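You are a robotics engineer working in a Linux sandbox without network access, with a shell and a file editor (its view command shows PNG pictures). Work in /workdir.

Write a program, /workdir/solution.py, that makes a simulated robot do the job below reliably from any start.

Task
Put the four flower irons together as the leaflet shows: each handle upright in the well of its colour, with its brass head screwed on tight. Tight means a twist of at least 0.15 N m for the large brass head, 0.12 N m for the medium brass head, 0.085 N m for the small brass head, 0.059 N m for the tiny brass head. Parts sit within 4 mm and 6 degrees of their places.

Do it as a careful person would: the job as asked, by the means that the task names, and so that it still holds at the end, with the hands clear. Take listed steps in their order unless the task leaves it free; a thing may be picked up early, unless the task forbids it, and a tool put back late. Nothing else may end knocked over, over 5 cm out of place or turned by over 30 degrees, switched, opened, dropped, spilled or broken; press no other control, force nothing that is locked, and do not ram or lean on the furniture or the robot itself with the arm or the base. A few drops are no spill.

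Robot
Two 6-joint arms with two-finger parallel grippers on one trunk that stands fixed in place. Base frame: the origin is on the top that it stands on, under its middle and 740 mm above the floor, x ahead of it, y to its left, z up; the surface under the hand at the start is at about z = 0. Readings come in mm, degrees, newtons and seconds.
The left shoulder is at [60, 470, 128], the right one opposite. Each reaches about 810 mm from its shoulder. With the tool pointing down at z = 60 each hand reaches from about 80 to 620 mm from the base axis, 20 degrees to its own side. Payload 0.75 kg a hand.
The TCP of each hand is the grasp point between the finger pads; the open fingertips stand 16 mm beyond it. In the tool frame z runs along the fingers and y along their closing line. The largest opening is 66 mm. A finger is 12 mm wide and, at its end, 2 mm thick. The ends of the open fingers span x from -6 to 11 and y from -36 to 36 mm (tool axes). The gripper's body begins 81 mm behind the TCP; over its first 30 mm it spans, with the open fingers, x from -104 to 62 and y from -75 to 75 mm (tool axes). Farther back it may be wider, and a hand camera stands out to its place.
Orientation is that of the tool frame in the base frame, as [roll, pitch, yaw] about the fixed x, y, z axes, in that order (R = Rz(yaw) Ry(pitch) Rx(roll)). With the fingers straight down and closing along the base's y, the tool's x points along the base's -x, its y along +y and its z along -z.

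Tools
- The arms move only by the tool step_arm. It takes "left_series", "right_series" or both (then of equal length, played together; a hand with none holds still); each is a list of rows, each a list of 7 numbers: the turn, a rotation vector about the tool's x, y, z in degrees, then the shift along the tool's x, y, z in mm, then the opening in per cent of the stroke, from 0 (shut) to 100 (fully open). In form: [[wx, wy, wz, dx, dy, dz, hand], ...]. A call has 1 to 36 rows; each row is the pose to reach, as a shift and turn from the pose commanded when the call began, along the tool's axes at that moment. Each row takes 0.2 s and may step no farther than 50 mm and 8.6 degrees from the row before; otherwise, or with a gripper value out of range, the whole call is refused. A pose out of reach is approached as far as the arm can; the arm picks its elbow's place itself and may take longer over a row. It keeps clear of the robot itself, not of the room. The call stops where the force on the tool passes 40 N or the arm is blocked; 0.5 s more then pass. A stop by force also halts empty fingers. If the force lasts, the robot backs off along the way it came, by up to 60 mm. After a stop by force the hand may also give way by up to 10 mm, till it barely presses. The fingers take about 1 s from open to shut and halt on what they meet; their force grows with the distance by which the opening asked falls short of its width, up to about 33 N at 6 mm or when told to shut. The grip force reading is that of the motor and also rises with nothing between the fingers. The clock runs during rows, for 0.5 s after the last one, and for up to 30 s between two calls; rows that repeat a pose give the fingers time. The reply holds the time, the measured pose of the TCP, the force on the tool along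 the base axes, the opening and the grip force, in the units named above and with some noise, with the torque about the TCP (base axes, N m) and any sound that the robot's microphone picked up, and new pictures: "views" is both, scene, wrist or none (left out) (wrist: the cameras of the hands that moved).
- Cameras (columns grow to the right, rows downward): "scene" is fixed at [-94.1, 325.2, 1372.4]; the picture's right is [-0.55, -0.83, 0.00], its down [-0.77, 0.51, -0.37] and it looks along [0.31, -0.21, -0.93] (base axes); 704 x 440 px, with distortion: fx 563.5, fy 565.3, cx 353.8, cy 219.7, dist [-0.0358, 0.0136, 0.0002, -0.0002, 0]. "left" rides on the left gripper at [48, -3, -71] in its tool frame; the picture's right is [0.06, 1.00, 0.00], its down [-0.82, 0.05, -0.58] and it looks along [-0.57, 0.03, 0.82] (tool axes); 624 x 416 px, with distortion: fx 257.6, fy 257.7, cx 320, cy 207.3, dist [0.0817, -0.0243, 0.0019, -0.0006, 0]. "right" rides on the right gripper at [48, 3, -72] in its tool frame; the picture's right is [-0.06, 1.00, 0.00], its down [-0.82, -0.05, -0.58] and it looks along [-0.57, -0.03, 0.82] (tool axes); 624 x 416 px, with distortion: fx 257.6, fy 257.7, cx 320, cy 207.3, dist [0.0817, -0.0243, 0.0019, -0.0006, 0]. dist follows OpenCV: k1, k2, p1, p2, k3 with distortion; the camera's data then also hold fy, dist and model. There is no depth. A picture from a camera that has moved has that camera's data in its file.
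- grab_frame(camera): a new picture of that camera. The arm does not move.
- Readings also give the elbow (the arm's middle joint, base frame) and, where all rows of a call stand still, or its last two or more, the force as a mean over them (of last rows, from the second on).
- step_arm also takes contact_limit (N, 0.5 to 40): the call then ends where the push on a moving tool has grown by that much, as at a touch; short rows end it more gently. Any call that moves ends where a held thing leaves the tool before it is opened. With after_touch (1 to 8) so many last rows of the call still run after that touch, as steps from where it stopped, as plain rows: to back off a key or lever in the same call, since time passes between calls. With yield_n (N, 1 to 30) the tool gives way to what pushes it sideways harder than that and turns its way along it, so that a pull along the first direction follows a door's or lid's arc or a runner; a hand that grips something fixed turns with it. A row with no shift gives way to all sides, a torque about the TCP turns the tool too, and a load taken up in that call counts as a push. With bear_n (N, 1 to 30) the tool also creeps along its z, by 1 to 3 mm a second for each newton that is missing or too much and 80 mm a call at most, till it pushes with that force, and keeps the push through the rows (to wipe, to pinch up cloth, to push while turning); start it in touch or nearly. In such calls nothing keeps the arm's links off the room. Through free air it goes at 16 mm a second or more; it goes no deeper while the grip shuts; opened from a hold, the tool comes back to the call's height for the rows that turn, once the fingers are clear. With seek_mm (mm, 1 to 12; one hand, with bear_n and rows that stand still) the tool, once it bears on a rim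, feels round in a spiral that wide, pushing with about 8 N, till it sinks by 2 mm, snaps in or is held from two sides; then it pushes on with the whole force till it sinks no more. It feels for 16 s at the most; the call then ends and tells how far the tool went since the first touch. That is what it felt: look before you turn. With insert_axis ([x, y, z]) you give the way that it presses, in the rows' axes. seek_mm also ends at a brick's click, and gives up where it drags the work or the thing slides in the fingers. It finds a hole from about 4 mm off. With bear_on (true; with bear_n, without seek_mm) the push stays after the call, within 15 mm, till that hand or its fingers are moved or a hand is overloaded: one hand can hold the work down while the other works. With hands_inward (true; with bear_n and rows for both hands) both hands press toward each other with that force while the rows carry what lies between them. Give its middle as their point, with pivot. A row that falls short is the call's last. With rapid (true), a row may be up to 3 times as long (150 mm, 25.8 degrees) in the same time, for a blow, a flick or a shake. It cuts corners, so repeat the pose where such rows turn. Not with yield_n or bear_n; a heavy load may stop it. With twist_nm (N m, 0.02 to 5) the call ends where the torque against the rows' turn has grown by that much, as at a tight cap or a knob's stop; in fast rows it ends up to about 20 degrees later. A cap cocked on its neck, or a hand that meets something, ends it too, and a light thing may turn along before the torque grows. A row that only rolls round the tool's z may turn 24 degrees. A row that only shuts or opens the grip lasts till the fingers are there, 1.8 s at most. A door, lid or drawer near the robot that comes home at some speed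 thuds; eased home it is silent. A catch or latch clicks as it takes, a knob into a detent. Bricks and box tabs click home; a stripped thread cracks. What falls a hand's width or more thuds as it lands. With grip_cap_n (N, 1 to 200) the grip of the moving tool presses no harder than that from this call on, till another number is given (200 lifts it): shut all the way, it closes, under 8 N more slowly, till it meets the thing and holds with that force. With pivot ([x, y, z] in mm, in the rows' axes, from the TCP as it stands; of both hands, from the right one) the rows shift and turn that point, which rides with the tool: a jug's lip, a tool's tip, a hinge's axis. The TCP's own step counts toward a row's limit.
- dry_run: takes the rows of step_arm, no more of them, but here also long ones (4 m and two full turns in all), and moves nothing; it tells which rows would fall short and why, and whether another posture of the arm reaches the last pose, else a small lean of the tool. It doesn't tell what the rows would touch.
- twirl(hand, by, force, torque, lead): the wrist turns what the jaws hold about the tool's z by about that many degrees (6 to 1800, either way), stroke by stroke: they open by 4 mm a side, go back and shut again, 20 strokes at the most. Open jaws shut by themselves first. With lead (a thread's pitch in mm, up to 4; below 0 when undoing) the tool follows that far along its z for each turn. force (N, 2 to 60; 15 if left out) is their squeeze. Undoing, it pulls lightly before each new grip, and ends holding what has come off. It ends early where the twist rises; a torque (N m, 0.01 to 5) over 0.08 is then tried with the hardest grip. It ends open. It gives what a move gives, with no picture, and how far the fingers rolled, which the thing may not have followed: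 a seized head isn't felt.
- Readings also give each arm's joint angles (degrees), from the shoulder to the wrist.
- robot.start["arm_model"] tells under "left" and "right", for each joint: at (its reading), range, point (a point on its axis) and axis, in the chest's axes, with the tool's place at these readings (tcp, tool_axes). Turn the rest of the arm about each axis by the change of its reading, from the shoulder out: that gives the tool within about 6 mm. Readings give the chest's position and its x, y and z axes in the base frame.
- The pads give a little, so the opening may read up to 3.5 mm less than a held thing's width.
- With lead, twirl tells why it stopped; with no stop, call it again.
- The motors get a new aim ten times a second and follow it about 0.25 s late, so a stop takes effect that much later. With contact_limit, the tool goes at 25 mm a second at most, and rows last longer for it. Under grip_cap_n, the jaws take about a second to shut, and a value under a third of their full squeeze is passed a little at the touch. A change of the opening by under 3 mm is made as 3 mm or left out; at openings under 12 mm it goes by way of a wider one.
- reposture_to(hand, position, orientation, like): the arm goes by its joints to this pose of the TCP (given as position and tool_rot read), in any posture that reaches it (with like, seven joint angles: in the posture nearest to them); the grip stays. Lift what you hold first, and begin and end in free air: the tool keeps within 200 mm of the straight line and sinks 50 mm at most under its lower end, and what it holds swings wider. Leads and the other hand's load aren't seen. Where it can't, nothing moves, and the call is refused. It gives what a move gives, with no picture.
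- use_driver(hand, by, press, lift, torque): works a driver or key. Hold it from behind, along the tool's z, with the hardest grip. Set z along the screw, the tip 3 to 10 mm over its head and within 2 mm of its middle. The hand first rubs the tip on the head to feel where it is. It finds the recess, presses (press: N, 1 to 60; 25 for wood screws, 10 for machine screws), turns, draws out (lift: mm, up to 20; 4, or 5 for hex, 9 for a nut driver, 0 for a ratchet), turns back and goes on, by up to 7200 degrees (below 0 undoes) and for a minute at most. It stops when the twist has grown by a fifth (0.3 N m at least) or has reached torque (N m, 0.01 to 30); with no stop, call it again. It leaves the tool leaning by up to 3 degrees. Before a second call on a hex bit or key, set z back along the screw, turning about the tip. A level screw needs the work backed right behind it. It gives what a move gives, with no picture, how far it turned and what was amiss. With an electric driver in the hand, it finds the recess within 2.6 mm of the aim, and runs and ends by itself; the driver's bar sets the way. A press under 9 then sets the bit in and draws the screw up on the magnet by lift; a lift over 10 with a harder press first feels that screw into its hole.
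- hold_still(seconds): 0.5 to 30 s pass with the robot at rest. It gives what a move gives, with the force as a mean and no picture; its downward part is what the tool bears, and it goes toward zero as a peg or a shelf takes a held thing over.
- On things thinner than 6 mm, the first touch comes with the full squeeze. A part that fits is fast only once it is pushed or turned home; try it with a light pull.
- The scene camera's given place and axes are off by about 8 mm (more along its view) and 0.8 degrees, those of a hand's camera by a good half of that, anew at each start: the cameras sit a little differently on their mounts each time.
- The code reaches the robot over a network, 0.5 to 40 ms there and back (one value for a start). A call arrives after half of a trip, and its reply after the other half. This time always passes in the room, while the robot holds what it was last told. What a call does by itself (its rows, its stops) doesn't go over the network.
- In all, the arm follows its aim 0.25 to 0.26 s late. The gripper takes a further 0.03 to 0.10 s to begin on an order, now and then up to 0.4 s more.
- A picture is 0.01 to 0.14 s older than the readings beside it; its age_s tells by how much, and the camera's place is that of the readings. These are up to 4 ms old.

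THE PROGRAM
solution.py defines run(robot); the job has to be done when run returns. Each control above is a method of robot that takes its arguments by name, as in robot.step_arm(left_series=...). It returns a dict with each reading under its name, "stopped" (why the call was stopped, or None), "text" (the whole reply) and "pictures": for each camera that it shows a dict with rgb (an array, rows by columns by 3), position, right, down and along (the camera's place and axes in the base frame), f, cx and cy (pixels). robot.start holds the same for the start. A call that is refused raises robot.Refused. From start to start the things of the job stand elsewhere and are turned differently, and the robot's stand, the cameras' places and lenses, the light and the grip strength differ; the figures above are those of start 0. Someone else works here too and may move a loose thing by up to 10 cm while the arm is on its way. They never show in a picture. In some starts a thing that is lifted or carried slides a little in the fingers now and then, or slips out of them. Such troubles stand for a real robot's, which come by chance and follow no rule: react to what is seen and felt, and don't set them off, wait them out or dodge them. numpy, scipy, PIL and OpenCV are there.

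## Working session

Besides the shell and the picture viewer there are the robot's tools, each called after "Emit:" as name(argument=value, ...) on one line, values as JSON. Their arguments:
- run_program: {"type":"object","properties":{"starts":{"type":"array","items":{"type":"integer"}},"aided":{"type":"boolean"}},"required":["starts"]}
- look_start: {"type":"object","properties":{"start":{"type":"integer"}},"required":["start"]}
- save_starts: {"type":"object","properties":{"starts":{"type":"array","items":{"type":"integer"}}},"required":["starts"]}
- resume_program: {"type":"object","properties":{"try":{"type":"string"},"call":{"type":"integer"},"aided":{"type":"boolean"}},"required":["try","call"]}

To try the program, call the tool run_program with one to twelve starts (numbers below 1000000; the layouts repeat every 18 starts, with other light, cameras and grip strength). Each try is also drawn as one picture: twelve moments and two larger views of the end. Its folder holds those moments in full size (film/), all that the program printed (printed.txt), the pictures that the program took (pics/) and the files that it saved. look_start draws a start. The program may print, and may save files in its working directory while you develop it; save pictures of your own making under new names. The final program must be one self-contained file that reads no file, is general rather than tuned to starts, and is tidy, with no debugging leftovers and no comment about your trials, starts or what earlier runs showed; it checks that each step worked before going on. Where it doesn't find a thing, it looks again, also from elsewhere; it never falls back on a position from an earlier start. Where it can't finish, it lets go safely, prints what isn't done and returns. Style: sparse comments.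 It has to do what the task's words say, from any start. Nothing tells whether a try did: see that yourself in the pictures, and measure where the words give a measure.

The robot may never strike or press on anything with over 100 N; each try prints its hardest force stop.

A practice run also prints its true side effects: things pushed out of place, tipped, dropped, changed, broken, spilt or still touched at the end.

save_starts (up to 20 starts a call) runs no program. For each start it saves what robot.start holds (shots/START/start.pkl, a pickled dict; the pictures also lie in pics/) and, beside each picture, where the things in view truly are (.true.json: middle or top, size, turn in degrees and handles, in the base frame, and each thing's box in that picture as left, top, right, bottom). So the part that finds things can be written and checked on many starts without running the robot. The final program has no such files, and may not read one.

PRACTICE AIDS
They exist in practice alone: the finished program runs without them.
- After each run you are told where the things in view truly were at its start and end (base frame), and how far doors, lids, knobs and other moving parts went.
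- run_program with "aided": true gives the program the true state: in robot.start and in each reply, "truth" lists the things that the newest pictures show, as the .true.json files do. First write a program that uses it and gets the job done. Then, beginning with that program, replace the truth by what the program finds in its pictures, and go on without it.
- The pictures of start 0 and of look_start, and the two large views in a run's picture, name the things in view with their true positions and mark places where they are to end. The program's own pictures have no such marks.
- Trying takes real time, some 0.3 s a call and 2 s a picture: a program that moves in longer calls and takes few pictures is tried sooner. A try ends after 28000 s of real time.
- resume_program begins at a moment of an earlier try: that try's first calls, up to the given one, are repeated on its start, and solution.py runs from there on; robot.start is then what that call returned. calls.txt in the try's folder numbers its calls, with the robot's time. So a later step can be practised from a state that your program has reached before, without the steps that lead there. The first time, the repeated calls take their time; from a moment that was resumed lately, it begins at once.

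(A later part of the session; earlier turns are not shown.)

```bash
cd /workdir; ls; wc -l src/* dev/*; cat src/a_geom.py src/b_view.py
```

```text
__pycache__
dev
pics
runs
shots
solution.py
src
start0
  133 src/a_geom.py
  132 src/b_view.py
  136 src/c_stand.py
  151 src/d_arm.py
  137 src/e_parts.py
  126 src/f_room.py
  127 src/g_find.py
   30 dev/base0.py
   48 dev/base1.py
   61 dev/base2.py
    5 dev/build.sh
   98 dev/calib1.py
   52 dev/calib2.py
   29 dev/cam.py
    9 dev/dbghead.py
   35 dev/dbgtail.py
   22 dev/e1.py
   35 dev/e2.py
   21 dev/e3.py
   12 dev/e4.py
   21 dev/e5.py
   12 dev/e6.py
   16 dev/e7.py
   26 dev/e8.py
   48 dev/e9.py
   83 dev/expcal.py
   36 dev/kin.py
    2 dev/last.sh
   71 dev/lib.py
   33 dev/mkdata.py
   17 dev/mont.py
   20 dev/plot.py
   24 dev/tfind.py
 1808 total
import cv2
import numpy as np
from scipy.optimize import least_squares
from scipy.sparse.csgraph import dijkstra
from scipy.spatial.transform import Rotation

# Units: mm, degrees, N. Poses are 4 x 4 matrices in the base frame.
X, Y, Z = np.eye(3)


class Trouble(Exception):
    """A step that did not work."""


# ---------------------------------------------------------------- geometry

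def norm(v):
    return np.linalg.norm(v, axis=-1)


def unit(v):
    v = np.asarray(v, float)
    return v / np.maximum(norm(v), 1e-12)[..., None]


def turn(v):
    return cv2.Rodrigues(np.radians(np.asarray(v, float)))[0]


def rotvec(R):
    return Rotation.from_matrix(R).as_rotvec(degrees=True)


def angle(a, b):
    return np.degrees(np.arccos(np.clip(np.sum(unit(a) * unit(b), -1), -1, 1)))


def pose(R=np.eye(3), p=(0, 0, 0)):
    T = np.eye(4)
    T[:3, :3], T[:3, 3] = R, p
    return T


def inv(T):
    return pose(T[:3, :3].T, -T[:3, :3].T @ T[:3, 3])


def apply(T, P):
    return np.asarray(P, float) @ T[:3, :3].T + T[:3, 3]


def shifted(T, d):
    return pose(T[:3, :3], T[:3, 3] + d)


def nudge(v):
    return pose(turn(v[:3]), v[3:6])


def twist(T):
    return np.r_[rotvec(T[:3, :3]), T[:3, 3]]


def heading(az):
    return np.array([np.cos(np.radians(az)), np.sin(np.radians(az)), 0])


def azimuth(v):
    return np.degrees(np.arctan2(v[1], v[0]))


def tool_axes(az, pitch=0, spin=0):
    """Fingers straight down at pitch 0, level and pointing along az at pitch 90."""
    return turn(az * Z) @ turn(-pitch * Y) @ np.diag([-1., 1, -1]) @ turn(spin * Z)


def frame(z, y):
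    z = unit(z)
    y = unit(y - z * np.dot(y, z))
    return np.stack([np.cross(y, z), y, z], 1)


def swing(a, b):
    """The least rotation that takes direction a to direction b."""
    return turn(unit(np.cross(a, b)) * angle(a, b))


def blend(A, B, t):
    w = rotvec(A[:3, :3].T @ B[:3, :3])
    return pose(A[:3, :3] @ turn(w * t), A[:3, 3] + t * (B[:3, 3] - A[:3, 3]))


def jacobian(fun, x, step=1e-2):
    r = fun(x)
    return r, np.stack([(fun(x + step * e) - r) / step for e in np.eye(len(x))], 1)


# -------------------------------------------------------------- kinematics

UPPER_ARM, FOREARM, HAND, ELBOW_OFFSET = 305.94, 300., 200., 11.31
JOINT_LOW = np.array([-175., -104, 2, -175, -105, -175])
JOINT_HIGH = np.array([175., 70, 178, 175, 126, 175])


def shoulder(sign):
    return np.array([60., -470. * sign, 128.])


def links(sign, q):
    """Elbow, wrist and tool pose; sign is 1 for the right arm, -1 for the left."""
    R = turn(sign * q[0] * Z)
    elbow = shoulder(sign) + UPPER_ARM * (R @ turn((q[1] + ELBOW_OFFSET) * Y))[:, 2]
    R = R @ turn((q[1] + q[2]) * Y)
    wrist = elbow + FOREARM * R[:, 2]
    R = R @ turn(sign * q[3] * Z) @ turn(q[4] * Y) @ turn(sign * q[5] * Z)
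    return elbow, wrist, pose(R, wrist + HAND * R[:, 2])


def forward(sign, q):
    return links(sign, q)[2]


def inverse(sign, T):
    d = T[:3, 3] - HAND * T[:3, 2] - shoulder(sign)
    span = norm(d)
    if not 100 < span < UPPER_ARM + FOREARM - 0.2:
        return None
    bend = np.degrees(np.arccos((span ** 2 - UPPER_ARM ** 2 - FOREARM ** 2) / (2 * UPPER_ARM * FOREARM)))
    lean = angle(d, Z) - np.degrees(np.arccos((UPPER_ARM ** 2 + span ** 2 - FOREARM ** 2) / (2 * UPPER_ARM * span)))
    W = (turn(azimuth(d) * Z) @ turn((lean + bend) * Y)).T @ T[:3, :3]
    return np.array([sign * azimuth(d), lean - ELBOW_OFFSET, bend + ELBOW_OFFSET, sign * azimuth(W[:, 2]),
                     angle(W[:, 2], Z), sign * azimuth([-W[2, 0], W[2, 1]])])


# ---------------------------------------------------------------- pictures

def chroma(rgb):
    c = np.log(np.maximum(rgb, 0) + 4.)
    return np.stack([c[..., 0] - c[..., 1], c[..., 2] - c[..., 1]], -1)


def ramp(x, low, high):
    """0 at low, 1 at high."""
    return np.clip((x - low) / (high - low), 0, 1)


WOOD = np.array([0.22, -0.32])


def tint(rgb, colour):
    """How well colours fit a material, from 0 to 1, where the stand has the chroma WOOD."""
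    u, v = np.moveaxis(chroma(rgb), -1, 0)
    hue, value = u + 0.42 * v, rgb.max(-1)
    score = {'red': lambda: ramp(hue, 0.25, 0.4) * ramp(v, -0.45, -0.3),
             'green': lambda: ramp(u, -0.08, -0.2) * ramp(v, 0.02, -0.08),
             'blue': lambda: ramp(v, 0.25, 0.33),
             'yellow': lambda: ramp(v, -0.5, -0.7) * ramp(hue, -0.04, -0.1),
             'brass': lambda: ramp(v, -0.12, -0.28) * ramp(hue, 0.075, 0.025) * ramp(hue, -0.16, -0.1),
             'paper': lambda: ramp(abs(u - v), 0.2, 0.12),
             'wood': lambda: ramp(u - v, 0.15, 0.35) * ramp(value / np.percentile(value, 97), 0.35, 0.55)}[colour]()
    return score * ramp(value, 22, 40)


class View:
    """A picture with its lens and the camera's pose."""

    def __init__(self, picture):
        self.rgb = np.asarray(picture['rgb'])[..., :3]
        self.balance(np.ones(3))
        u, _, vt = np.linalg.svd(np.array([picture[k] for k in ('right', 'down', 'along')], float).T)
        self.T = self.reported = pose(u @ vt, picture['position'])
        self.K = np.array([[picture['f'], 0, picture['cx']],
                           [0, picture.get('fy', picture['f']), picture['cy']], [0, 0, 1.]])
        self.dist = np.array(picture.get('dist', np.zeros(5)), float)
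        self.hidden, self.boxes = dark_parts(self.smooth), []

    def balance(self, gain):
        self.gain, self.paints = gain, {}
        self.smooth = cv2.GaussianBlur(self.rgb.astype(np.float32), (0, 0), 0.7) * gain.astype(np.float32)

    def paint(self, colour):
        """Where the picture has this colour, with highlights filled in."""
        if colour not in self.paints:
            self.paints[colour] = cv2.morphologyEx(tint(self.smooth, colour), cv2.MORPH_CLOSE, np.ones((3, 3)))
        return self.paints[colour]

    @property
    def eye(self):
        return self.T[:3, 3]

    def project(self, P, T=None):
        """Pixels of points; far outside the picture for points beside or behind the camera."""
        T = self.T if T is None else T
        c = (np.asarray(P, float) - T[:3, 3]) @ T[:3, :3]
        ahead = c[..., 2] > 0.45 * norm(c)
        depth = np.where(ahead, c[..., 2], 1e9)
        x, y = c[..., 0] / depth, c[..., 1] / depth
        r2 = x * x + y * y
        k1, k2, p1, p2, k3 = self.dist
        g = 1 + r2 * (k1 + r2 * (k2 + r2 * k3))
        uv = np.stack([x * g + 2 * p1 * x * y + p2 * (r2 + 2 * x * x),
                       y * g + p1 * (r2 + 2 * y * y) + 2 * p2 * x * y], -1)
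        return np.where(ahead[..., None], uv * self.K[[0, 1], [0, 1]] + self.K[:2, 2], -1000.)

    def rays(self, uv):
        uv = np.asarray(uv, float)
        flat = cv2.undistortPointsIter(uv.reshape(-1, 1, 2), self.K, self.dist, None, None, (3, 20, 1e-7))
        d = np.concatenate([flat.reshape(uv.shape), np.ones(uv.shape[:-1] + (1,))], -1)
        return unit(d) @ self.T[:3, :3].T

    def at_height(self, uv, z):
        d = self.rays(uv)
        return self.eye + d * ((z - self.eye[2]) / np.minimum(d[..., 2], -1e-3))[..., None]

    def sample(self, image, uv, border=0, how=cv2.INTER_LINEAR):
        uv = np.asarray(uv, np.float32)
        grid = uv.reshape(-1, uv.shape[-2], 2)
        out = cv2.remap(image, grid[..., 0], grid[..., 1], how, borderValue=(border,) * 4)
        return out.reshape(uv.shape[:-1] + image.shape[2:])

    def blind(self, uv):
        return self.sample(self.hidden, uv, 1, cv2.INTER_NEAREST) > 0

    def sees(self, P):
        """Whether points are in the picture, and neither behind the robot nor behind a box."""
        seen = ~self.blind(self.project(P))
        for T, size in self.boxes:
            eye, half = apply(inv(T), self.eye), np.divide(size, 2) - 1
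            ray = apply(inv(T), P) - eye + 1e-9
            a, b = (-half - eye) / ray, (half - eye) / ray
            seen &= np.maximum(np.minimum(a, b).max(-1), 0) > np.minimum(np.maximum(a, b).min(-1), 1)
        return seen

    def profiles(self, P, tangent, outward, reach, T=None):
        """Colours along short lines across the model's edges at the points P."""
        uv = self.project(P, T)
        t = unit(self.project(P + 0.1 * tangent, T) - uv)
        n = np.stack([t[:, 1], -t[:, 0]], 1)
        n *= np.sign(np.sum((self.project(P + 0.1 * outward, T) - uv) * n, 1))[:, None]
        steps = np.arange(-reach - 1, reach + 1.01, 0.5)
        line = uv[:, None] + steps[:, None] * n[:, None]
        return uv, n, steps, self.sample(self.smooth, line, how=cv2.INTER_CUBIC), ~self.blind(line).any(1)


def peaks(strength, steps):
    """Place and height of each row's highest inner peak."""
    inner = strength[:, 1:-1]
    top = (inner >= strength[:, :-2]) & (inner >= strength[:, 2:])
    i = np.where(top, inner, -1e9).argmax(1) + 1
    a, b, c = (strength[np.arange(len(i)), i + k] for k in (-1, 0, 1))
    shift = np.clip(0.5 * (a - c) / np.minimum(a - 2 * b + c, -1e-6), -0.5, 0.5)
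    return steps[i] + shift * (steps[1] - steps[0]), np.where(top.any(1), b, 0)


def dark_parts(rgb):
    """The black robot parts in a picture."""
    f = cv2.GaussianBlur(rgb, (0, 0), 1.0)
    v = f.max(-1)
    dark = (v < 0.36 * np.percentile(v, 80)) & (abs(f[..., 0] - f[..., 2]) < 15)
    dark = cv2.morphologyEx(dark.astype(np.uint8), cv2.MORPH_OPEN, np.ones((5, 5), np.uint8))
    _, labels, stats, _ = cv2.connectedComponentsWithStats(dark)
    large = stats[:, 4] > 3000
    large[0] = False
    return cv2.dilate(large[labels].astype(np.uint8), np.ones((9, 9), np.uint8))
```

```bash
cd /workdir; cat src/c_stand.py src/d_arm.py
```

```text
# ------------------------------------------------- the stand, and calibration

STAND_SIZE, WELL_PITCH, WELL_RADIUS = np.array([70., 270., 50.]), 66., 14.45
WELLS = np.array([[0, (1.5 - k) * WELL_PITCH, STAND_SIZE[2]] for k in range(4)])


def box_edges(size, holes, radius):
    """Points, tangents, outward normals and kinds (0 rim, 1 top edge, 2 foot) of a drilled box."""
    w, l, h = size
    rows = [(c + radius * heading(a), heading(a + 90), heading(a), 0) for c in holes for a in range(0, 360, 12)]
    for s in (-1, 1):
        rows += [([s * w / 2, t * l, h], Y, s * X, 1) for t in np.linspace(-0.48, 0.48, 40)]
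        rows += [([t * w, s * l / 2, h], X, s * Y, 1) for t in np.linspace(-0.42, 0.42, 10)]
    return [np.array(column, float) for column in zip(*rows)]


STAND_EDGES = box_edges(STAND_SIZE, WELLS, WELL_RADIUS)


def best_match(views, colour, z, centre, span, size, template, yaws, scales=(1,), ignore=None):
    """Lays a template over the views' map of a level plane; returns score, pose and apparent scale."""
    res, half = 2., size[1] / 2 + 36
    gx, gy = np.meshgrid(*[c + np.arange(-s - half, s + half + 0.1, res) for c, s in zip(centre, span)], indexing='ij')
    P, total, count = np.stack([gx, gy, np.full(gx.shape, z)], -1), 0, 0
    for view in views:
        uv = view.project(P)
        seen = ~view.blind(uv)
        total, count = total + seen * (2 * view.sample(view.paint(colour), uv) - 1), count + seen
    plan = total / np.maximum(count, 1)
    if ignore:
        plan[ignore(P)] = -0.5
    tx, ty = np.meshgrid(*[np.arange(-half, half + 0.1, res)] * 2, indexing='ij')
    best = (-np.inf,)
    for yaw in yaws:
        for scale in scales:
            c, s = heading(yaw)[:2] / scale
            u, v = tx * c + ty * s, ty * c - tx * s
            weights = template(u, v, np.maximum(abs(u) - size[0] / 2, abs(v) - size[1] / 2))
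            score = cv2.matchTemplate(plan.astype(np.float32), weights.astype(np.float32), cv2.TM_CCORR)
            score *= res ** 2 / (scale * size[0] * size[1])
            i, j = np.unravel_index(score.argmax(), score.shape)
            if score[i, j] > best[0]:
                best = (score[i, j], pose(turn(yaw * Z), [gx[i, j] + half, gy[i, j] + half, 0]), scale)
    return best


def plain_top(u, v, outside):
    return np.where(outside < 0, 1., np.where(outside < 10, -0.5, 0))


def stand_top(u, v, outside):
    in_well = np.hypot(u[..., None], v[..., None] - WELLS[:, 1]).min(-1) < WELL_RADIUS
    return np.where(in_well, -4, plain_top(u, v, outside))


def box_edge_points(view, edges, T, reach):
    """Where the box's edges lie in the picture; T is the camera in the box's frame."""
    P, tangent, outward, kind = edges
    uv, n, steps, colours, ok = view.profiles(P, tangent, outward, reach, T)
    g = colours[:, 2:] - colours[:, :-2]
    bright, cool = g[..., 0] + g[..., 1], g[..., 2] - g[..., 0]
    facing = np.sum((T[:3, 3] - P) * outward, 1) / norm(T[:3, 3] - P)
    strength = np.where((kind == 0)[:, None], bright, np.where((facing > 0)[:, None], -bright, cool))
    offset, height = peaks(strength, steps[1:-1])
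    ok &= (height > 6) & ((kind == 0) | (facing < -0.005) | (facing > 0.07))
    return ok, uv + offset[:, None] * n, n


def sight_stand(view, centre, span):
    """The camera's pose in the stand's frame, with its weight matrix; None if not seen well."""
    score, place, scale = best_match([view], 'wood', STAND_SIZE[2], centre, (span, span), STAND_SIZE, stand_top,
                                     range(-12, 13, 3), (0.9, 0.95, 1, 1.05, 1.1))
    if score < 0.3:
        return None
    marks = np.array([[u, v, STAND_SIZE[2]] for u in (-35, 35) for v in (-100, -33, 33, 100)])
    target = view.project(apply(place, marks * [scale, scale, 1]))
    seen = target[:, 0] > -999
    T0 = inv(place) @ view.T
    x = least_squares(lambda v: np.r_[(view.project(marks, T0 @ nudge(v)) - target)[seen].ravel(),
                                      0.5 * v[:3], 0.1 * v[3:]], np.zeros(6)).x
    T = T0 @ nudge(x)
    for reach in (10, 8, 6, 4, 3, 2, 2):
        ok, found, n = box_edge_points(view, STAND_EDGES, T, reach)
        if ok.sum() < 70:
            return None

        def misfit(v):
            return np.sum((view.project(STAND_EDGES[0][ok], T @ nudge(v)) - found[ok]) * n[ok], 1)

        fit = least_squares(lambda v: np.r_[misfit(v), 0.02 * v[:3]], np.zeros(6), loss='cauchy', f_scale=reach / 4)
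        T = T @ nudge(fit.x)
    r, J = jacobian(misfit, np.zeros(6))
    good = abs(r) < 0.6
    if good.sum() < 70 or good.mean() < 0.7:
        return None
    spread = np.linalg.inv(J[good].T @ J[good] / 0.45 ** 2 + 1e-4 * np.eye(6)) + np.diag([0.04] * 3 + [0.2] * 3) ** 2
    return T, np.linalg.cholesky(np.linalg.inv(spread)).T


def white_balance(views, stand):
    """The gains that give the stand's top the chroma WOOD."""
    P = apply(stand, [[x, y, STAND_SIZE[2]] for x in (-26, 26) for y in range(-120, 121, 10)])
    tones = [chroma(v.sample(v.smooth, v.project(P)) / v.gain)[~v.blind(v.project(P))] for v in views]
    red, blue = np.exp(WOOD - np.median(np.concatenate(tones), 0))
    return np.array([red, 1, blue])


JOINT_SPREAD = np.array([1., 0.7, 0.7, 2.5, 2.5, 3.])
MOUNT_SPREAD = np.array([0.4, 0.4, 0.4, 5., 5., 5.])


def calibrate(arms, stand):
    """Fits each arm's joint offsets and camera mount, and the stand's place, to all sightings."""

    def misfit(x):
        place = inv(pose(turn(x[2] * Z), [x[0], x[1], 0]))
        out = [x[2:3] / 3]
        for arm, v in zip(arms, x[3:].reshape(-1, 12)):
            out += [v[:6] / JOINT_SPREAD, v[6:] / MOUNT_SPREAD]
            for q, camera, T, weight in arm.sightings:
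                model = place @ forward(arm.sign, q + v[:6]) @ camera @ nudge(v[6:])
                out.append(weight @ twist(inv(T) @ model))
        return np.concatenate(out)

    x = np.concatenate([stand[:2, 3], [azimuth(stand[:, 0])]] + [np.r_[a.offsets, a.mount_error] for a in arms])
    for _ in range(5):
        r, J = jacobian(misfit, x, 1e-3)
        w = 1 / np.sqrt(1 + (r / 3) ** 2) ** (0.5 if _ < 2 else 1)
        x = x - np.linalg.lstsq(J * w[:, None], r * w, rcond=None)[0]
    for arm, v in zip(arms, x[3:].reshape(-1, 12)):
        arm.offsets, arm.mount_error = v[:6], v[6:]
    dbg('calibrated', x[:3], 'rms', np.sqrt(np.mean(r ** 2)), 'max', abs(r).max(), *x[3:].reshape(-1, 12))  #DBG
    calibrate.cov = np.linalg.inv(J.T @ J)  #DBG
    return pose(turn(x[2] * Z), [x[0], x[1], 0])


# -------------------------------------------------------------------- arms

FULL_OPENING = 66.
JOINT_PLAY = np.array([0.22, 0.5, 0.25, 0.1, 0.08, 0.25])


class Arm:
    """One arm: its true pose, and moves that make up for the joints' sag and friction."""

    def __init__(self, robot, side, latest):
        self.robot, self.side, self.latest = robot, side, latest
        self.sign = 1 if side == 'right' else -1
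        self.offsets, self.mount_error, self.sightings = np.zeros(6), np.zeros(6), []
        self.sag, self.gain = np.zeros(6), np.ones(3)
        self.part = self.hold = None
        self.aim, self.opening = self.reported, FULL_OPENING
        self.mount = inv(self.reported) @ View(robot.start['pictures'][side]).reported

    def reading(self, name):
        return np.array(self.latest[f'{self.side}_{name}'], float)

    @property
    def reported(self):
        return pose(Rotation.from_euler('xyz', self.reading('tool_rot'), degrees=True).as_matrix(),
                    self.reading('position'))

    @property
    def motors(self):
        return np.delete(self.reading('joint angles'), 2)

    @property
    def q(self):
        return self.motors + self.offsets

    @property
    def correction(self):
        return forward(self.sign, self.q) @ inv(forward(self.sign, self.motors))

    @property
    def T(self):
        return self.correction @ self.reported

    @property
    def width(self):
        return float(self.reading('width'))

    @property
    def camera(self):
        """The camera's true pose in the tool frame."""
        return self.mount @ nudge(self.mount_error)

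    def call(self, tool, **arguments):
        reply = getattr(self.robot, tool)(**arguments)
        self.latest.update(reply)
        return reply

    def play(self, aims, **options):
        """Sends poses as rows. Returns why it stopped, or None."""
        for first in range(0, len(aims), 36):
            part, before = aims[first:first + 36], self.motors
            rows = [[*map(float, twist(inv(self.aim) @ T)), 100 * self.opening / FULL_OPENING] for T in part]
            reply = self.call('step_arm', **{self.side + '_series': rows}, **options)
            self.aim = part[-1]
            dbg('  ', self.side, len(rows), 'rows', 'at', self.T[:3, 3], 'lag', (self.reported - self.aim)[:3, 3], 'F', self.reading('wrist_force'), 'w', self.width, self.latest[self.side + '_grasp_force'], 't', reply['t'], reply['stopped'] or '', options or '')  #DBG
            if reply['stopped'] or norm(self.reported[:3, 3] - self.aim[:3, 3]) > 45:
                dbg(reply['text'])  #DBG
                self.aim = self.reported
                return reply['stopped'] or 'fell short'
            self.learn_sag(before)

    def learn_sag(self, before):
        aimed = inverse(self.sign, self.aim)
        if aimed is not None:
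            lead, moved = aimed - self.motors, self.motors - before
            sag = np.where(abs(moved) > 0.15, lead - np.sign(moved) * JOINT_PLAY,
                           np.clip(self.sag, lead - JOINT_PLAY, lead + JOINT_PLAY))
            self.sag = np.clip(sag, -2.5, 2.5)

    def follow(self, path, speed=1., rest=0, **options):
        """Moves through true joint angles, leading each joint by its sag and friction."""
        aimed = inverse(self.sign, self.aim)
        last = self.q
        lead = self.sag if aimed is None else aimed - self.motors
        aims = [self.aim]
        for q in path:
            lead = np.where(abs(q - last) > 0.1, self.sag + np.sign(q - last) * JOINT_PLAY, lead)
            last = np.where(abs(q - last) > 0.1, q, last)
            aims.append(forward(self.sign, np.clip(q - self.offsets + lead, JOINT_LOW + 0.5, JOINT_HIGH - 0.5)))
        cost = np.cumsum([0] + [max(norm(d[3:]) / 40, norm(d[:3]) / 7.5, 1e-6) / speed
                                for d in (twist(inv(a) @ b) for a, b in zip(aims, aims[1:]))])
        marks = np.interp(np.linspace(0, cost[-1], int(np.ceil(cost[-1])) + 1)[1:], cost, np.arange(len(aims)))
        index = np.minimum(marks.astype(int), len(aims) - 2)
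        rows = [blend(aims[i], aims[i + 1], m - i) for i, m in zip(index, marks)]
        return self.play(rows + rows[-1:] * rest, **options)

    def line(self, A, B, step=8.):
        """Joint angles along a straight move, or None where it is out of reach."""
        d = twist(inv(A) @ B)
        n = int(max(norm(d[3:]) / step, norm(d[:3]) / 3)) + 1
        path = [inverse(self.sign, blend(A, B, k / n)) for k in range(1, n + 1)]
        return None if any(q is None for q in path) else path

    def move(self, T, speed=0.5, **options):
        path = self.line(self.T, T)
        if path is None:
            raise Trouble('out of reach')
        return self.follow(path, speed, **options)

    def steer(self, point, target):
        """Shifts a point of the tool across its z with the wrist alone, whose friction is least."""
        q = self.q
        _, J = jacobian(lambda v: apply(forward(self.sign, q + np.r_[0, 0, 0, v, 0]), point), np.zeros(2))
        change = np.linalg.solve(J.T @ J + 0.3 * np.eye(2), J.T @ (target - apply(self.T, point)))
        aimed = inverse(self.sign, self.aim)
        self.play([forward(self.sign, aimed + np.r_[0, 0, 0, np.clip(change, -2, 2), 0])] * 2)

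    def settle(self, T, point=np.zeros(3), across=1., along=2., tilt=1.5, tries=8):
        """Corrects until the tool's point lies where it would at T. Returns whether it does."""
        target = apply(T, point)
        for k in range(tries + 1):
            now = self.T
            miss = (target - apply(now, point)) @ now[:3, :3]
            coarse = abs(miss[2]) > along or norm(miss[:2]) > 4 or norm(rotvec(now[:3, :3].T @ T[:3, :3])) > tilt
            dbg('     settle', miss, rotvec(now[:3, :3].T @ T[:3, :3]))  #DBG
            if not coarse and norm(miss[:2]) <= across:
                return True
            if k < tries and coarse:
                self.move(T, 0.25)
            elif k < tries:
                self.steer(point, target)
        return False

    def grip(self, opening, force=None):
        self.opening = float(np.clip(opening, 0, FULL_OPENING))
        options = {} if force is None else {'grip_cap_n': force}
        self.play([self.aim] * 3, **options)

    def look(self):
        view = View(self.robot.grab_frame(camera=self.side)['pictures'][self.side])
        view.arm, view.motors = self, self.motors
        return self.locate(view)

    def locate(self, view):
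        """Gives a view of this arm's camera its true pose and colours."""
        if (view.gain != self.gain).any():
            view.balance(self.gain)
        view.on_tool = inv(forward(self.sign, view.motors)) @ view.reported
        view.T = forward(self.sign, view.motors + self.offsets) @ view.on_tool @ nudge(self.mount_error)
        view.tool = view.T @ inv(self.camera)
        return view
```

```bash
cd /workdir; cat src/e_parts.py src/f_room.py
```

```text
# ------------------------------------------------------- handles and heads

class Part:
    """A turned part along the z axis of its pose T; the profile holds (z, radius)."""

    def __init__(self, name, colour, profile):
        self.name, self.colour, self.profile, self.T = name, colour, np.array(profile, float), None

    def radius(self, s):
        return np.interp(s, *self.profile.T, left=-1, right=-1)

    def flanks(self, eye, s):
        """Outline points beside the axis, with tangents and normals, in the part's frame."""
        r, slope = self.radius(s), (self.radius(s + 0.4) - self.radius(s - 0.4)) / 0.8
        towards = unit(eye * [1, 1, 0])
        cos = (r + slope * (eye[2] - s)) / max(norm(eye[:2]), 1e-3)
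        s, r, slope, cos = (np.tile(a[abs(cos) < 0.9], 2)[:, None] for a in (s, r, slope, cos))
        side = np.repeat([1, -1], len(s) // 2)[:, None]
        radial = cos * towards + side * np.sqrt(1 - cos ** 2) * np.cross(Z, towards)
        return s * Z + r * radial, unit(Z + slope * radial), unit(radial - slope * Z)

    def end(self, eye, rings, way):
        """Outline points round a convex end."""
        sight = unit(rings[0, 0] * Z - eye)
        across = unit(np.cross(sight, Z))
        a = np.radians(np.linspace(-60, 60, 9))[:, None]
        out = np.cos(a) * way * np.cross(across, sight) + np.sin(a) * across
        best = rings[(out[:, 2:] * rings[:, 0] + norm(out[:, :2])[:, None] * rings[:, 1]).argmax(1)]
        return best[:, :1] * Z + best[:, 1:] * unit(out * [1, 1, 0]), np.cross(out, sight), out

    def outline(self, eye):
        P, tangent, outward = (np.concatenate(a) for a in zip(*self.contours(eye)))
        ray = P[:, None] + unit(eye - P)[:, None] * np.arange(4, 130, 3)[:, None]
        seen = ~(norm(ray[..., :2]) < self.radius(ray[..., 2]) - 0.15).any(1)
        return P[seen], tangent[seen], outward[seen]


class Handle(Part):
    LENGTH, PAINT, BULGE, WAIST, FERRULE_RADIUS = 132., 118., 98., 74., 9.6
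    length, girth, roundness, shaft, thick = LENGTH, 12., 0.6, (4, 114), (10, 105)

    def __init__(self, colour):
        super().__init__(colour + ' handle', colour, [
            (0, 8.5), (2, 11.3), (7, 13.3), (14, 13.5), (48, 13.5), (self.WAIST, 10.4), (self.BULGE, 14),
            (self.PAINT, 10), (self.PAINT + 0.1, self.FERRULE_RADIUS), (self.LENGTH, self.FERRULE_RADIUS)])

    def lookalikes(self, T):
        return [T, T @ pose(turn(180 * X), self.PAINT * Z)]

    def contours(self, eye):
        radial = np.array([heading(azimuth(eye) + a) for a in range(-48, 49, 12)])
        return [self.flanks(eye, np.arange(9, 116, 3.)), self.end(eye, self.profile[:3], -1),
                (self.PAINT * Z + 10 * radial, np.cross(Z, radial), np.tile(Z, (len(radial), 1)))]


class Head(Part):
    STEM, STUD = 59., 7.
    roundness, thick = 1., (0, 0)

    def __init__(self, size, ball, stud, tight):
        self.ball, self.stud, self.stem, self.tight = ball / 2, stud / 2, stud / 2 + 1.5, tight
        self.length = self.ball + self.STEM
        self.girth, self.shaft = self.ball, (self.ball + 5, self.length - self.STUD)
        arc = np.linspace(np.pi, np.arcsin(self.stem / self.ball), 24)
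        shoulder_at = self.length - self.STUD
        super().__init__(size + ' head', 'brass', [
            *zip(self.ball * np.cos(arc), self.ball * np.sin(arc)), (shoulder_at, self.stem),
            (shoulder_at + 0.1, self.stud), (self.length - 1.2, self.stud), (self.length, self.stud - 1.2)])

    def lookalikes(self, T):
        return [T]

    def contours(self, eye):
        sight, k = unit(eye), self.ball / norm(eye)
        u = unit(np.cross(sight, Z))
        a = np.radians(np.arange(0, 360, 10))[:, None]
        out = np.cos(a) * u + np.sin(a) * np.cross(sight, u)
        P = self.ball * (k * sight + np.sqrt(max(1 - k * k, 0)) * out)
        away = P[:, 2] < 0.8 * self.ball
        return [(P[away], np.cross(sight, out)[away], out[away]),
                self.flanks(eye, np.arange(self.ball + 3, self.length - self.STUD - 1, 2.5)),
                self.end(eye, self.profile[-4:], 1)]


def part_edges(view, part, T, reach, held):
    """Outline points of the part, and where they are found in the picture."""
    camera = inv(T) @ view.T
    P, tangent, outward = part.outline(camera[:3, 3])
    uv, n, steps, colours, _ = view.profiles(P, tangent, outward, reach + 2.5, camera)
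    painted = tint(colours, part.colour) > 0.5
    if painted.sum() < 10:
        return P[:0], uv[:0], n[:0], len(P)
    tone = chroma(colours)
    foreign = np.minimum(norm(tone - np.median(tone[painted], 0)), 0.9)
    if part.colour == 'brass':
        foreign *= 1 - ramp(colours[..., 0], 190, 230) * ramp(colours[..., 0] - colours[..., 2], 5, 20)
    total = np.cumsum(foreign, 1)
    inside, outside = (total[:, 5:-7] - total[:, :-12]) / 5, (total[:, 11:-1] - total[:, 6:-6]) / 5
    offset, height = peaks((outside - inside) * ramp(-inside, -0.65, -0.4), steps[6:-6])
    near = view.sample(view.smooth, uv[:, None] + (offset[:, None] + np.arange(-2, 2.1, 0.5))[..., None] * n[:, None])
    contrast = near[:, -1] - near[:, 0]
    level = np.clip(np.sum((near - near[:, :1]) * contrast[:, None], -1) / (norm(contrast) ** 2 + 1)[:, None], 0, 1)
    found = uv + (offset + 2.25 - 0.5 * level.sum(1))[:, None] * n
    inner = (found > 4).all(1) & (found < np.array(view.rgb.shape[1::-1]) - 5).all(1)
    open_view = inner & (held | ~view.blind(found + 1.5 * n))
    ok = open_view & (height > 0.12)
    return P[ok], found[ok], n[ok], open_view.sum()


def fit_part(part, T, views, prior=None, reaches=(12, 8, 5, 3, 2), held=()):
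    """Fits the part's pose to its outline; returns the pose, the points that agree and their share."""
    for reach in reaches:
        edges = [part_edges(v, part, T, reach, v in held) for v in views]

        def moved(x):
            return T @ nudge([x[0], x[1], 0, *x[2:]])

        def misfit(x):
            M = moved(x)
            return np.concatenate([np.sum((v.project(apply(M, P)) - uv) * n, 1)
                                   for v, (P, uv, n, _) in zip(views, edges)])

        x = np.zeros(5)
        for _ in range(4):
            r, J = jacobian(misfit, x)
            w = 1 / np.sqrt(1 + (r / (0.25 * reach)) ** 2) / 0.8
            r0, J0 = jacobian(lambda y: np.r_[0.05 * y, prior(moved(y)) if prior else []], x)
            x = x - np.linalg.lstsq(np.r_[J * w[:, None], J0], np.r_[r * w, r0], rcond=None)[0]
        agree = int((abs(misfit(x)) < 1.2).sum())
        fit_part.last = (edges, misfit(x))  #DBG
        T = moved(x)
    return T, agree, agree / max(sum(e[3] for e in edges), 1)


def along(axis, p):
    return pose(swing(Z, unit(axis) + 1e-9 * X), p)


# ----------------------------------------------------- obstacles and paths

def chain(a, b, radius):
    """Spheres (x, y, z, radius) along a line."""
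    n = int(norm(np.subtract(b, a)) / radius) + 2
    return np.c_[np.linspace(a, b, n), np.full(n, radius)]


def carried(T, spheres):
    return np.c_[apply(T, spheres[:, :3]), spheres[:, 3]]


def finger_points():
    """Points on one shut finger, from its sections: z, least and greatest x, thickness."""
    sections = np.array([(-75, -25, 28, 24), (-42, -25, 28, 23), (-20, -16, 17, 15), (0, -8, 11, 8), (16, -2, 8, 2)])
    points = []
    for z in (16, 8, 0, -10, -20, -31, -42, -53, -64):
        low, high, thick = (np.interp(z, sections[:, 0], sections[:, k]) for k in (1, 2, 3))
        points += [(x, y, z, 0) for x in np.linspace(low, high, 2 + (z < 0)) for y in (0.11 * (16 - z), thick)]
    return np.array(points)


FINGER = finger_points()
HAND_BODY = np.array([(x, y, -88, 21) for x in (-25, -4, 17) for y in np.linspace(-62, 62, 6)] + [
    (-15, 0, -118, 38), (-60, 0, -117, 32), (-90, 0, -117, 38), (48, 0, -84, 24), (30, 0, -105, 24),
    (0, 0, -160, 44), (0, 0, -200, 50)])
FIXTURES = np.concatenate(
    [chain([0, 0, 0], [0, 0, 30], 55), chain([0, 0, 60], [0, 0, 100], 42), chain([0, 0, 90], [-170, 0, 590], 28)]
    + [chain(shoulder(s) * [1, 1, 0.2], shoulder(s) + 15 * Z, 74) for s in (-1, 1)]
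    + [[(*(shoulder(s) * [1, 1, 0] + 90 * heading(a)), 26) for a in range(0, 360, 20)] for s in (-1, 1)])
JOINT_LEVER = np.array([9., 9., 8., 4., 4., 2.])
EASY_LOW, EASY_HIGH = np.array([-60, -70, 21, -168, 14, -168]), np.array([135, 66, 170, 168, 123.5, 168])


def hand_spheres(opening, load=()):
    finger = FINGER + [0, opening / 2, 0, 0]
    return np.concatenate([finger, finger * [1, -1, 1, 1], HAND_BODY, np.reshape(load, (-1, 4))])


def arm_spheres(sign, q, hand):
    elbow, wrist, T = links(sign, q)
    upper = np.linspace(shoulder(sign), elbow, 7)[4:6]
    return np.concatenate([carried(T, hand), np.c_[np.r_[upper, np.linspace(elbow, wrist, 8)[:7]],
                                                   [45, 48, 66, 48, 42, 42, 46, 54, 54]]])


def reach(sign, T):
    """Joint angles for a pose that is well within reach, else None."""
    q = inverse(sign, T)
    return q if q is not None and (q > EASY_LOW).all() and (q < EASY_HIGH).all() else None


def sphere_gaps(A, B):
    """Each sphere of A's distance from the nearest one of B."""
    square = np.sum(A[:, :3] ** 2, 1)[:, None] + np.sum(B[:, :3] ** 2, 1) - 2 * A[:, :3] @ B[:, :3].T
    return (np.sqrt(np.maximum(square, 0)) - B[:, 3]).min(1) - A[:, 3]


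def upright_box(T, size):
    """A box that stands on the table: its middle's pose and its size."""
    return shifted(T, size[2] / 2 * Z), size


class Room:
    """The table, boxes and spheres that one arm has to keep clear of."""

    def __init__(self, sign, hand, boxes, spheres):
        self.sign, self.hand, self.spheres = sign, hand, spheres
        self.boxes = np.array([inv(T) for T, _ in boxes])
        self.half = np.array([size for _, size in boxes], float)[:, None] / 2

    def gaps(self, S):
        d = abs(S[:, :3] @ self.boxes[:, :3, :3].transpose(0, 2, 1) + self.boxes[:, None, :3, 3]) - self.half
        to_boxes = (norm(np.maximum(d, 0)) + np.minimum(d.max(-1), 0)).min(0)
        return np.minimum(to_boxes - S[:, 3], sphere_gaps(S, self.spheres))

    def gap(self, q, table=0.):
        """The arm's least distance from anything; that from the table counts as larger by table."""
        S = arm_spheres(self.sign, q, self.hand)
        return min(self.gaps(S).min(), (S[:, 2] - S[:, 3]).min() + table)

    def passable(self, a, b, margin):
        length, t = abs(b - a) @ JOINT_LEVER + 1e-6, 0
        while t < 1:
            spare = self.gap(a + t * (b - a)) - margin
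            if spare < 0:
                return False
            t += (spare + 8) / length
        return True

    def route(self, start, goal, margin=16.):
        """Joint angles on a short free way, found on a road map that grows until one is there."""
        nodes, rng = [start, goal], np.random.default_rng(0)
        for q in (start, goal):
            T = forward(self.sign, q)
            nodes += [reach(self.sign, shifted(T, up * Z - back * T[:3, 2]))
                      for up, back in ((0, 40), (50, 0), (50, 50), (0, 100), (120, 0), (200, 30))]
        nodes = [q for k, q in enumerate(nodes) if k < 2 or q is not None and self.gap(q) > margin]
        need = [min(margin, self.gap(q) - 2) for q in (start, goal)]
        known = {}
        for _ in range(12):
            Q = np.array(nodes)
            while True:
                cost = norm((Q[:, None] - Q) * JOINT_LEVER) + 30
                cost[:2, 2:] *= 1 + cost[:2, 2:] / 3000
                for (i, j), free in known.items():
                    cost[i, j] *= free
                before = dijkstra(np.triu(cost, 1), directed=False, indices=1, return_predecessors=True)[1]
                if before[0] < 0:
                    break
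                way = [0]
                while way[-1] != 1:
                    way.append(before[way[-1]])
                for i, j in map(sorted, zip(way, way[1:])):
                    if (i, j) not in known:
                        known[i, j] = self.passable(Q[i], Q[j], min([margin] + [need[k] for k in (i, j) if k < 2]))
                    if not known[i, j]:
                        break
                else:
                    return np.concatenate([np.linspace(Q[i], Q[j], int(abs(Q[i] - Q[j]).max() / 2) + 2)[1:]
                                           for i, j in zip(way, way[1:])])
            tried = start + rng.random((40, 1)) * (goal - start) + rng.normal(size=(40, 6)) * [20, 18, 18, 35, 25, 50]
            nodes += [q for q in np.clip(tried, EASY_LOW, EASY_HIGH) if self.gap(q) > margin + 5][:8]
        raise Trouble('no free way')
```

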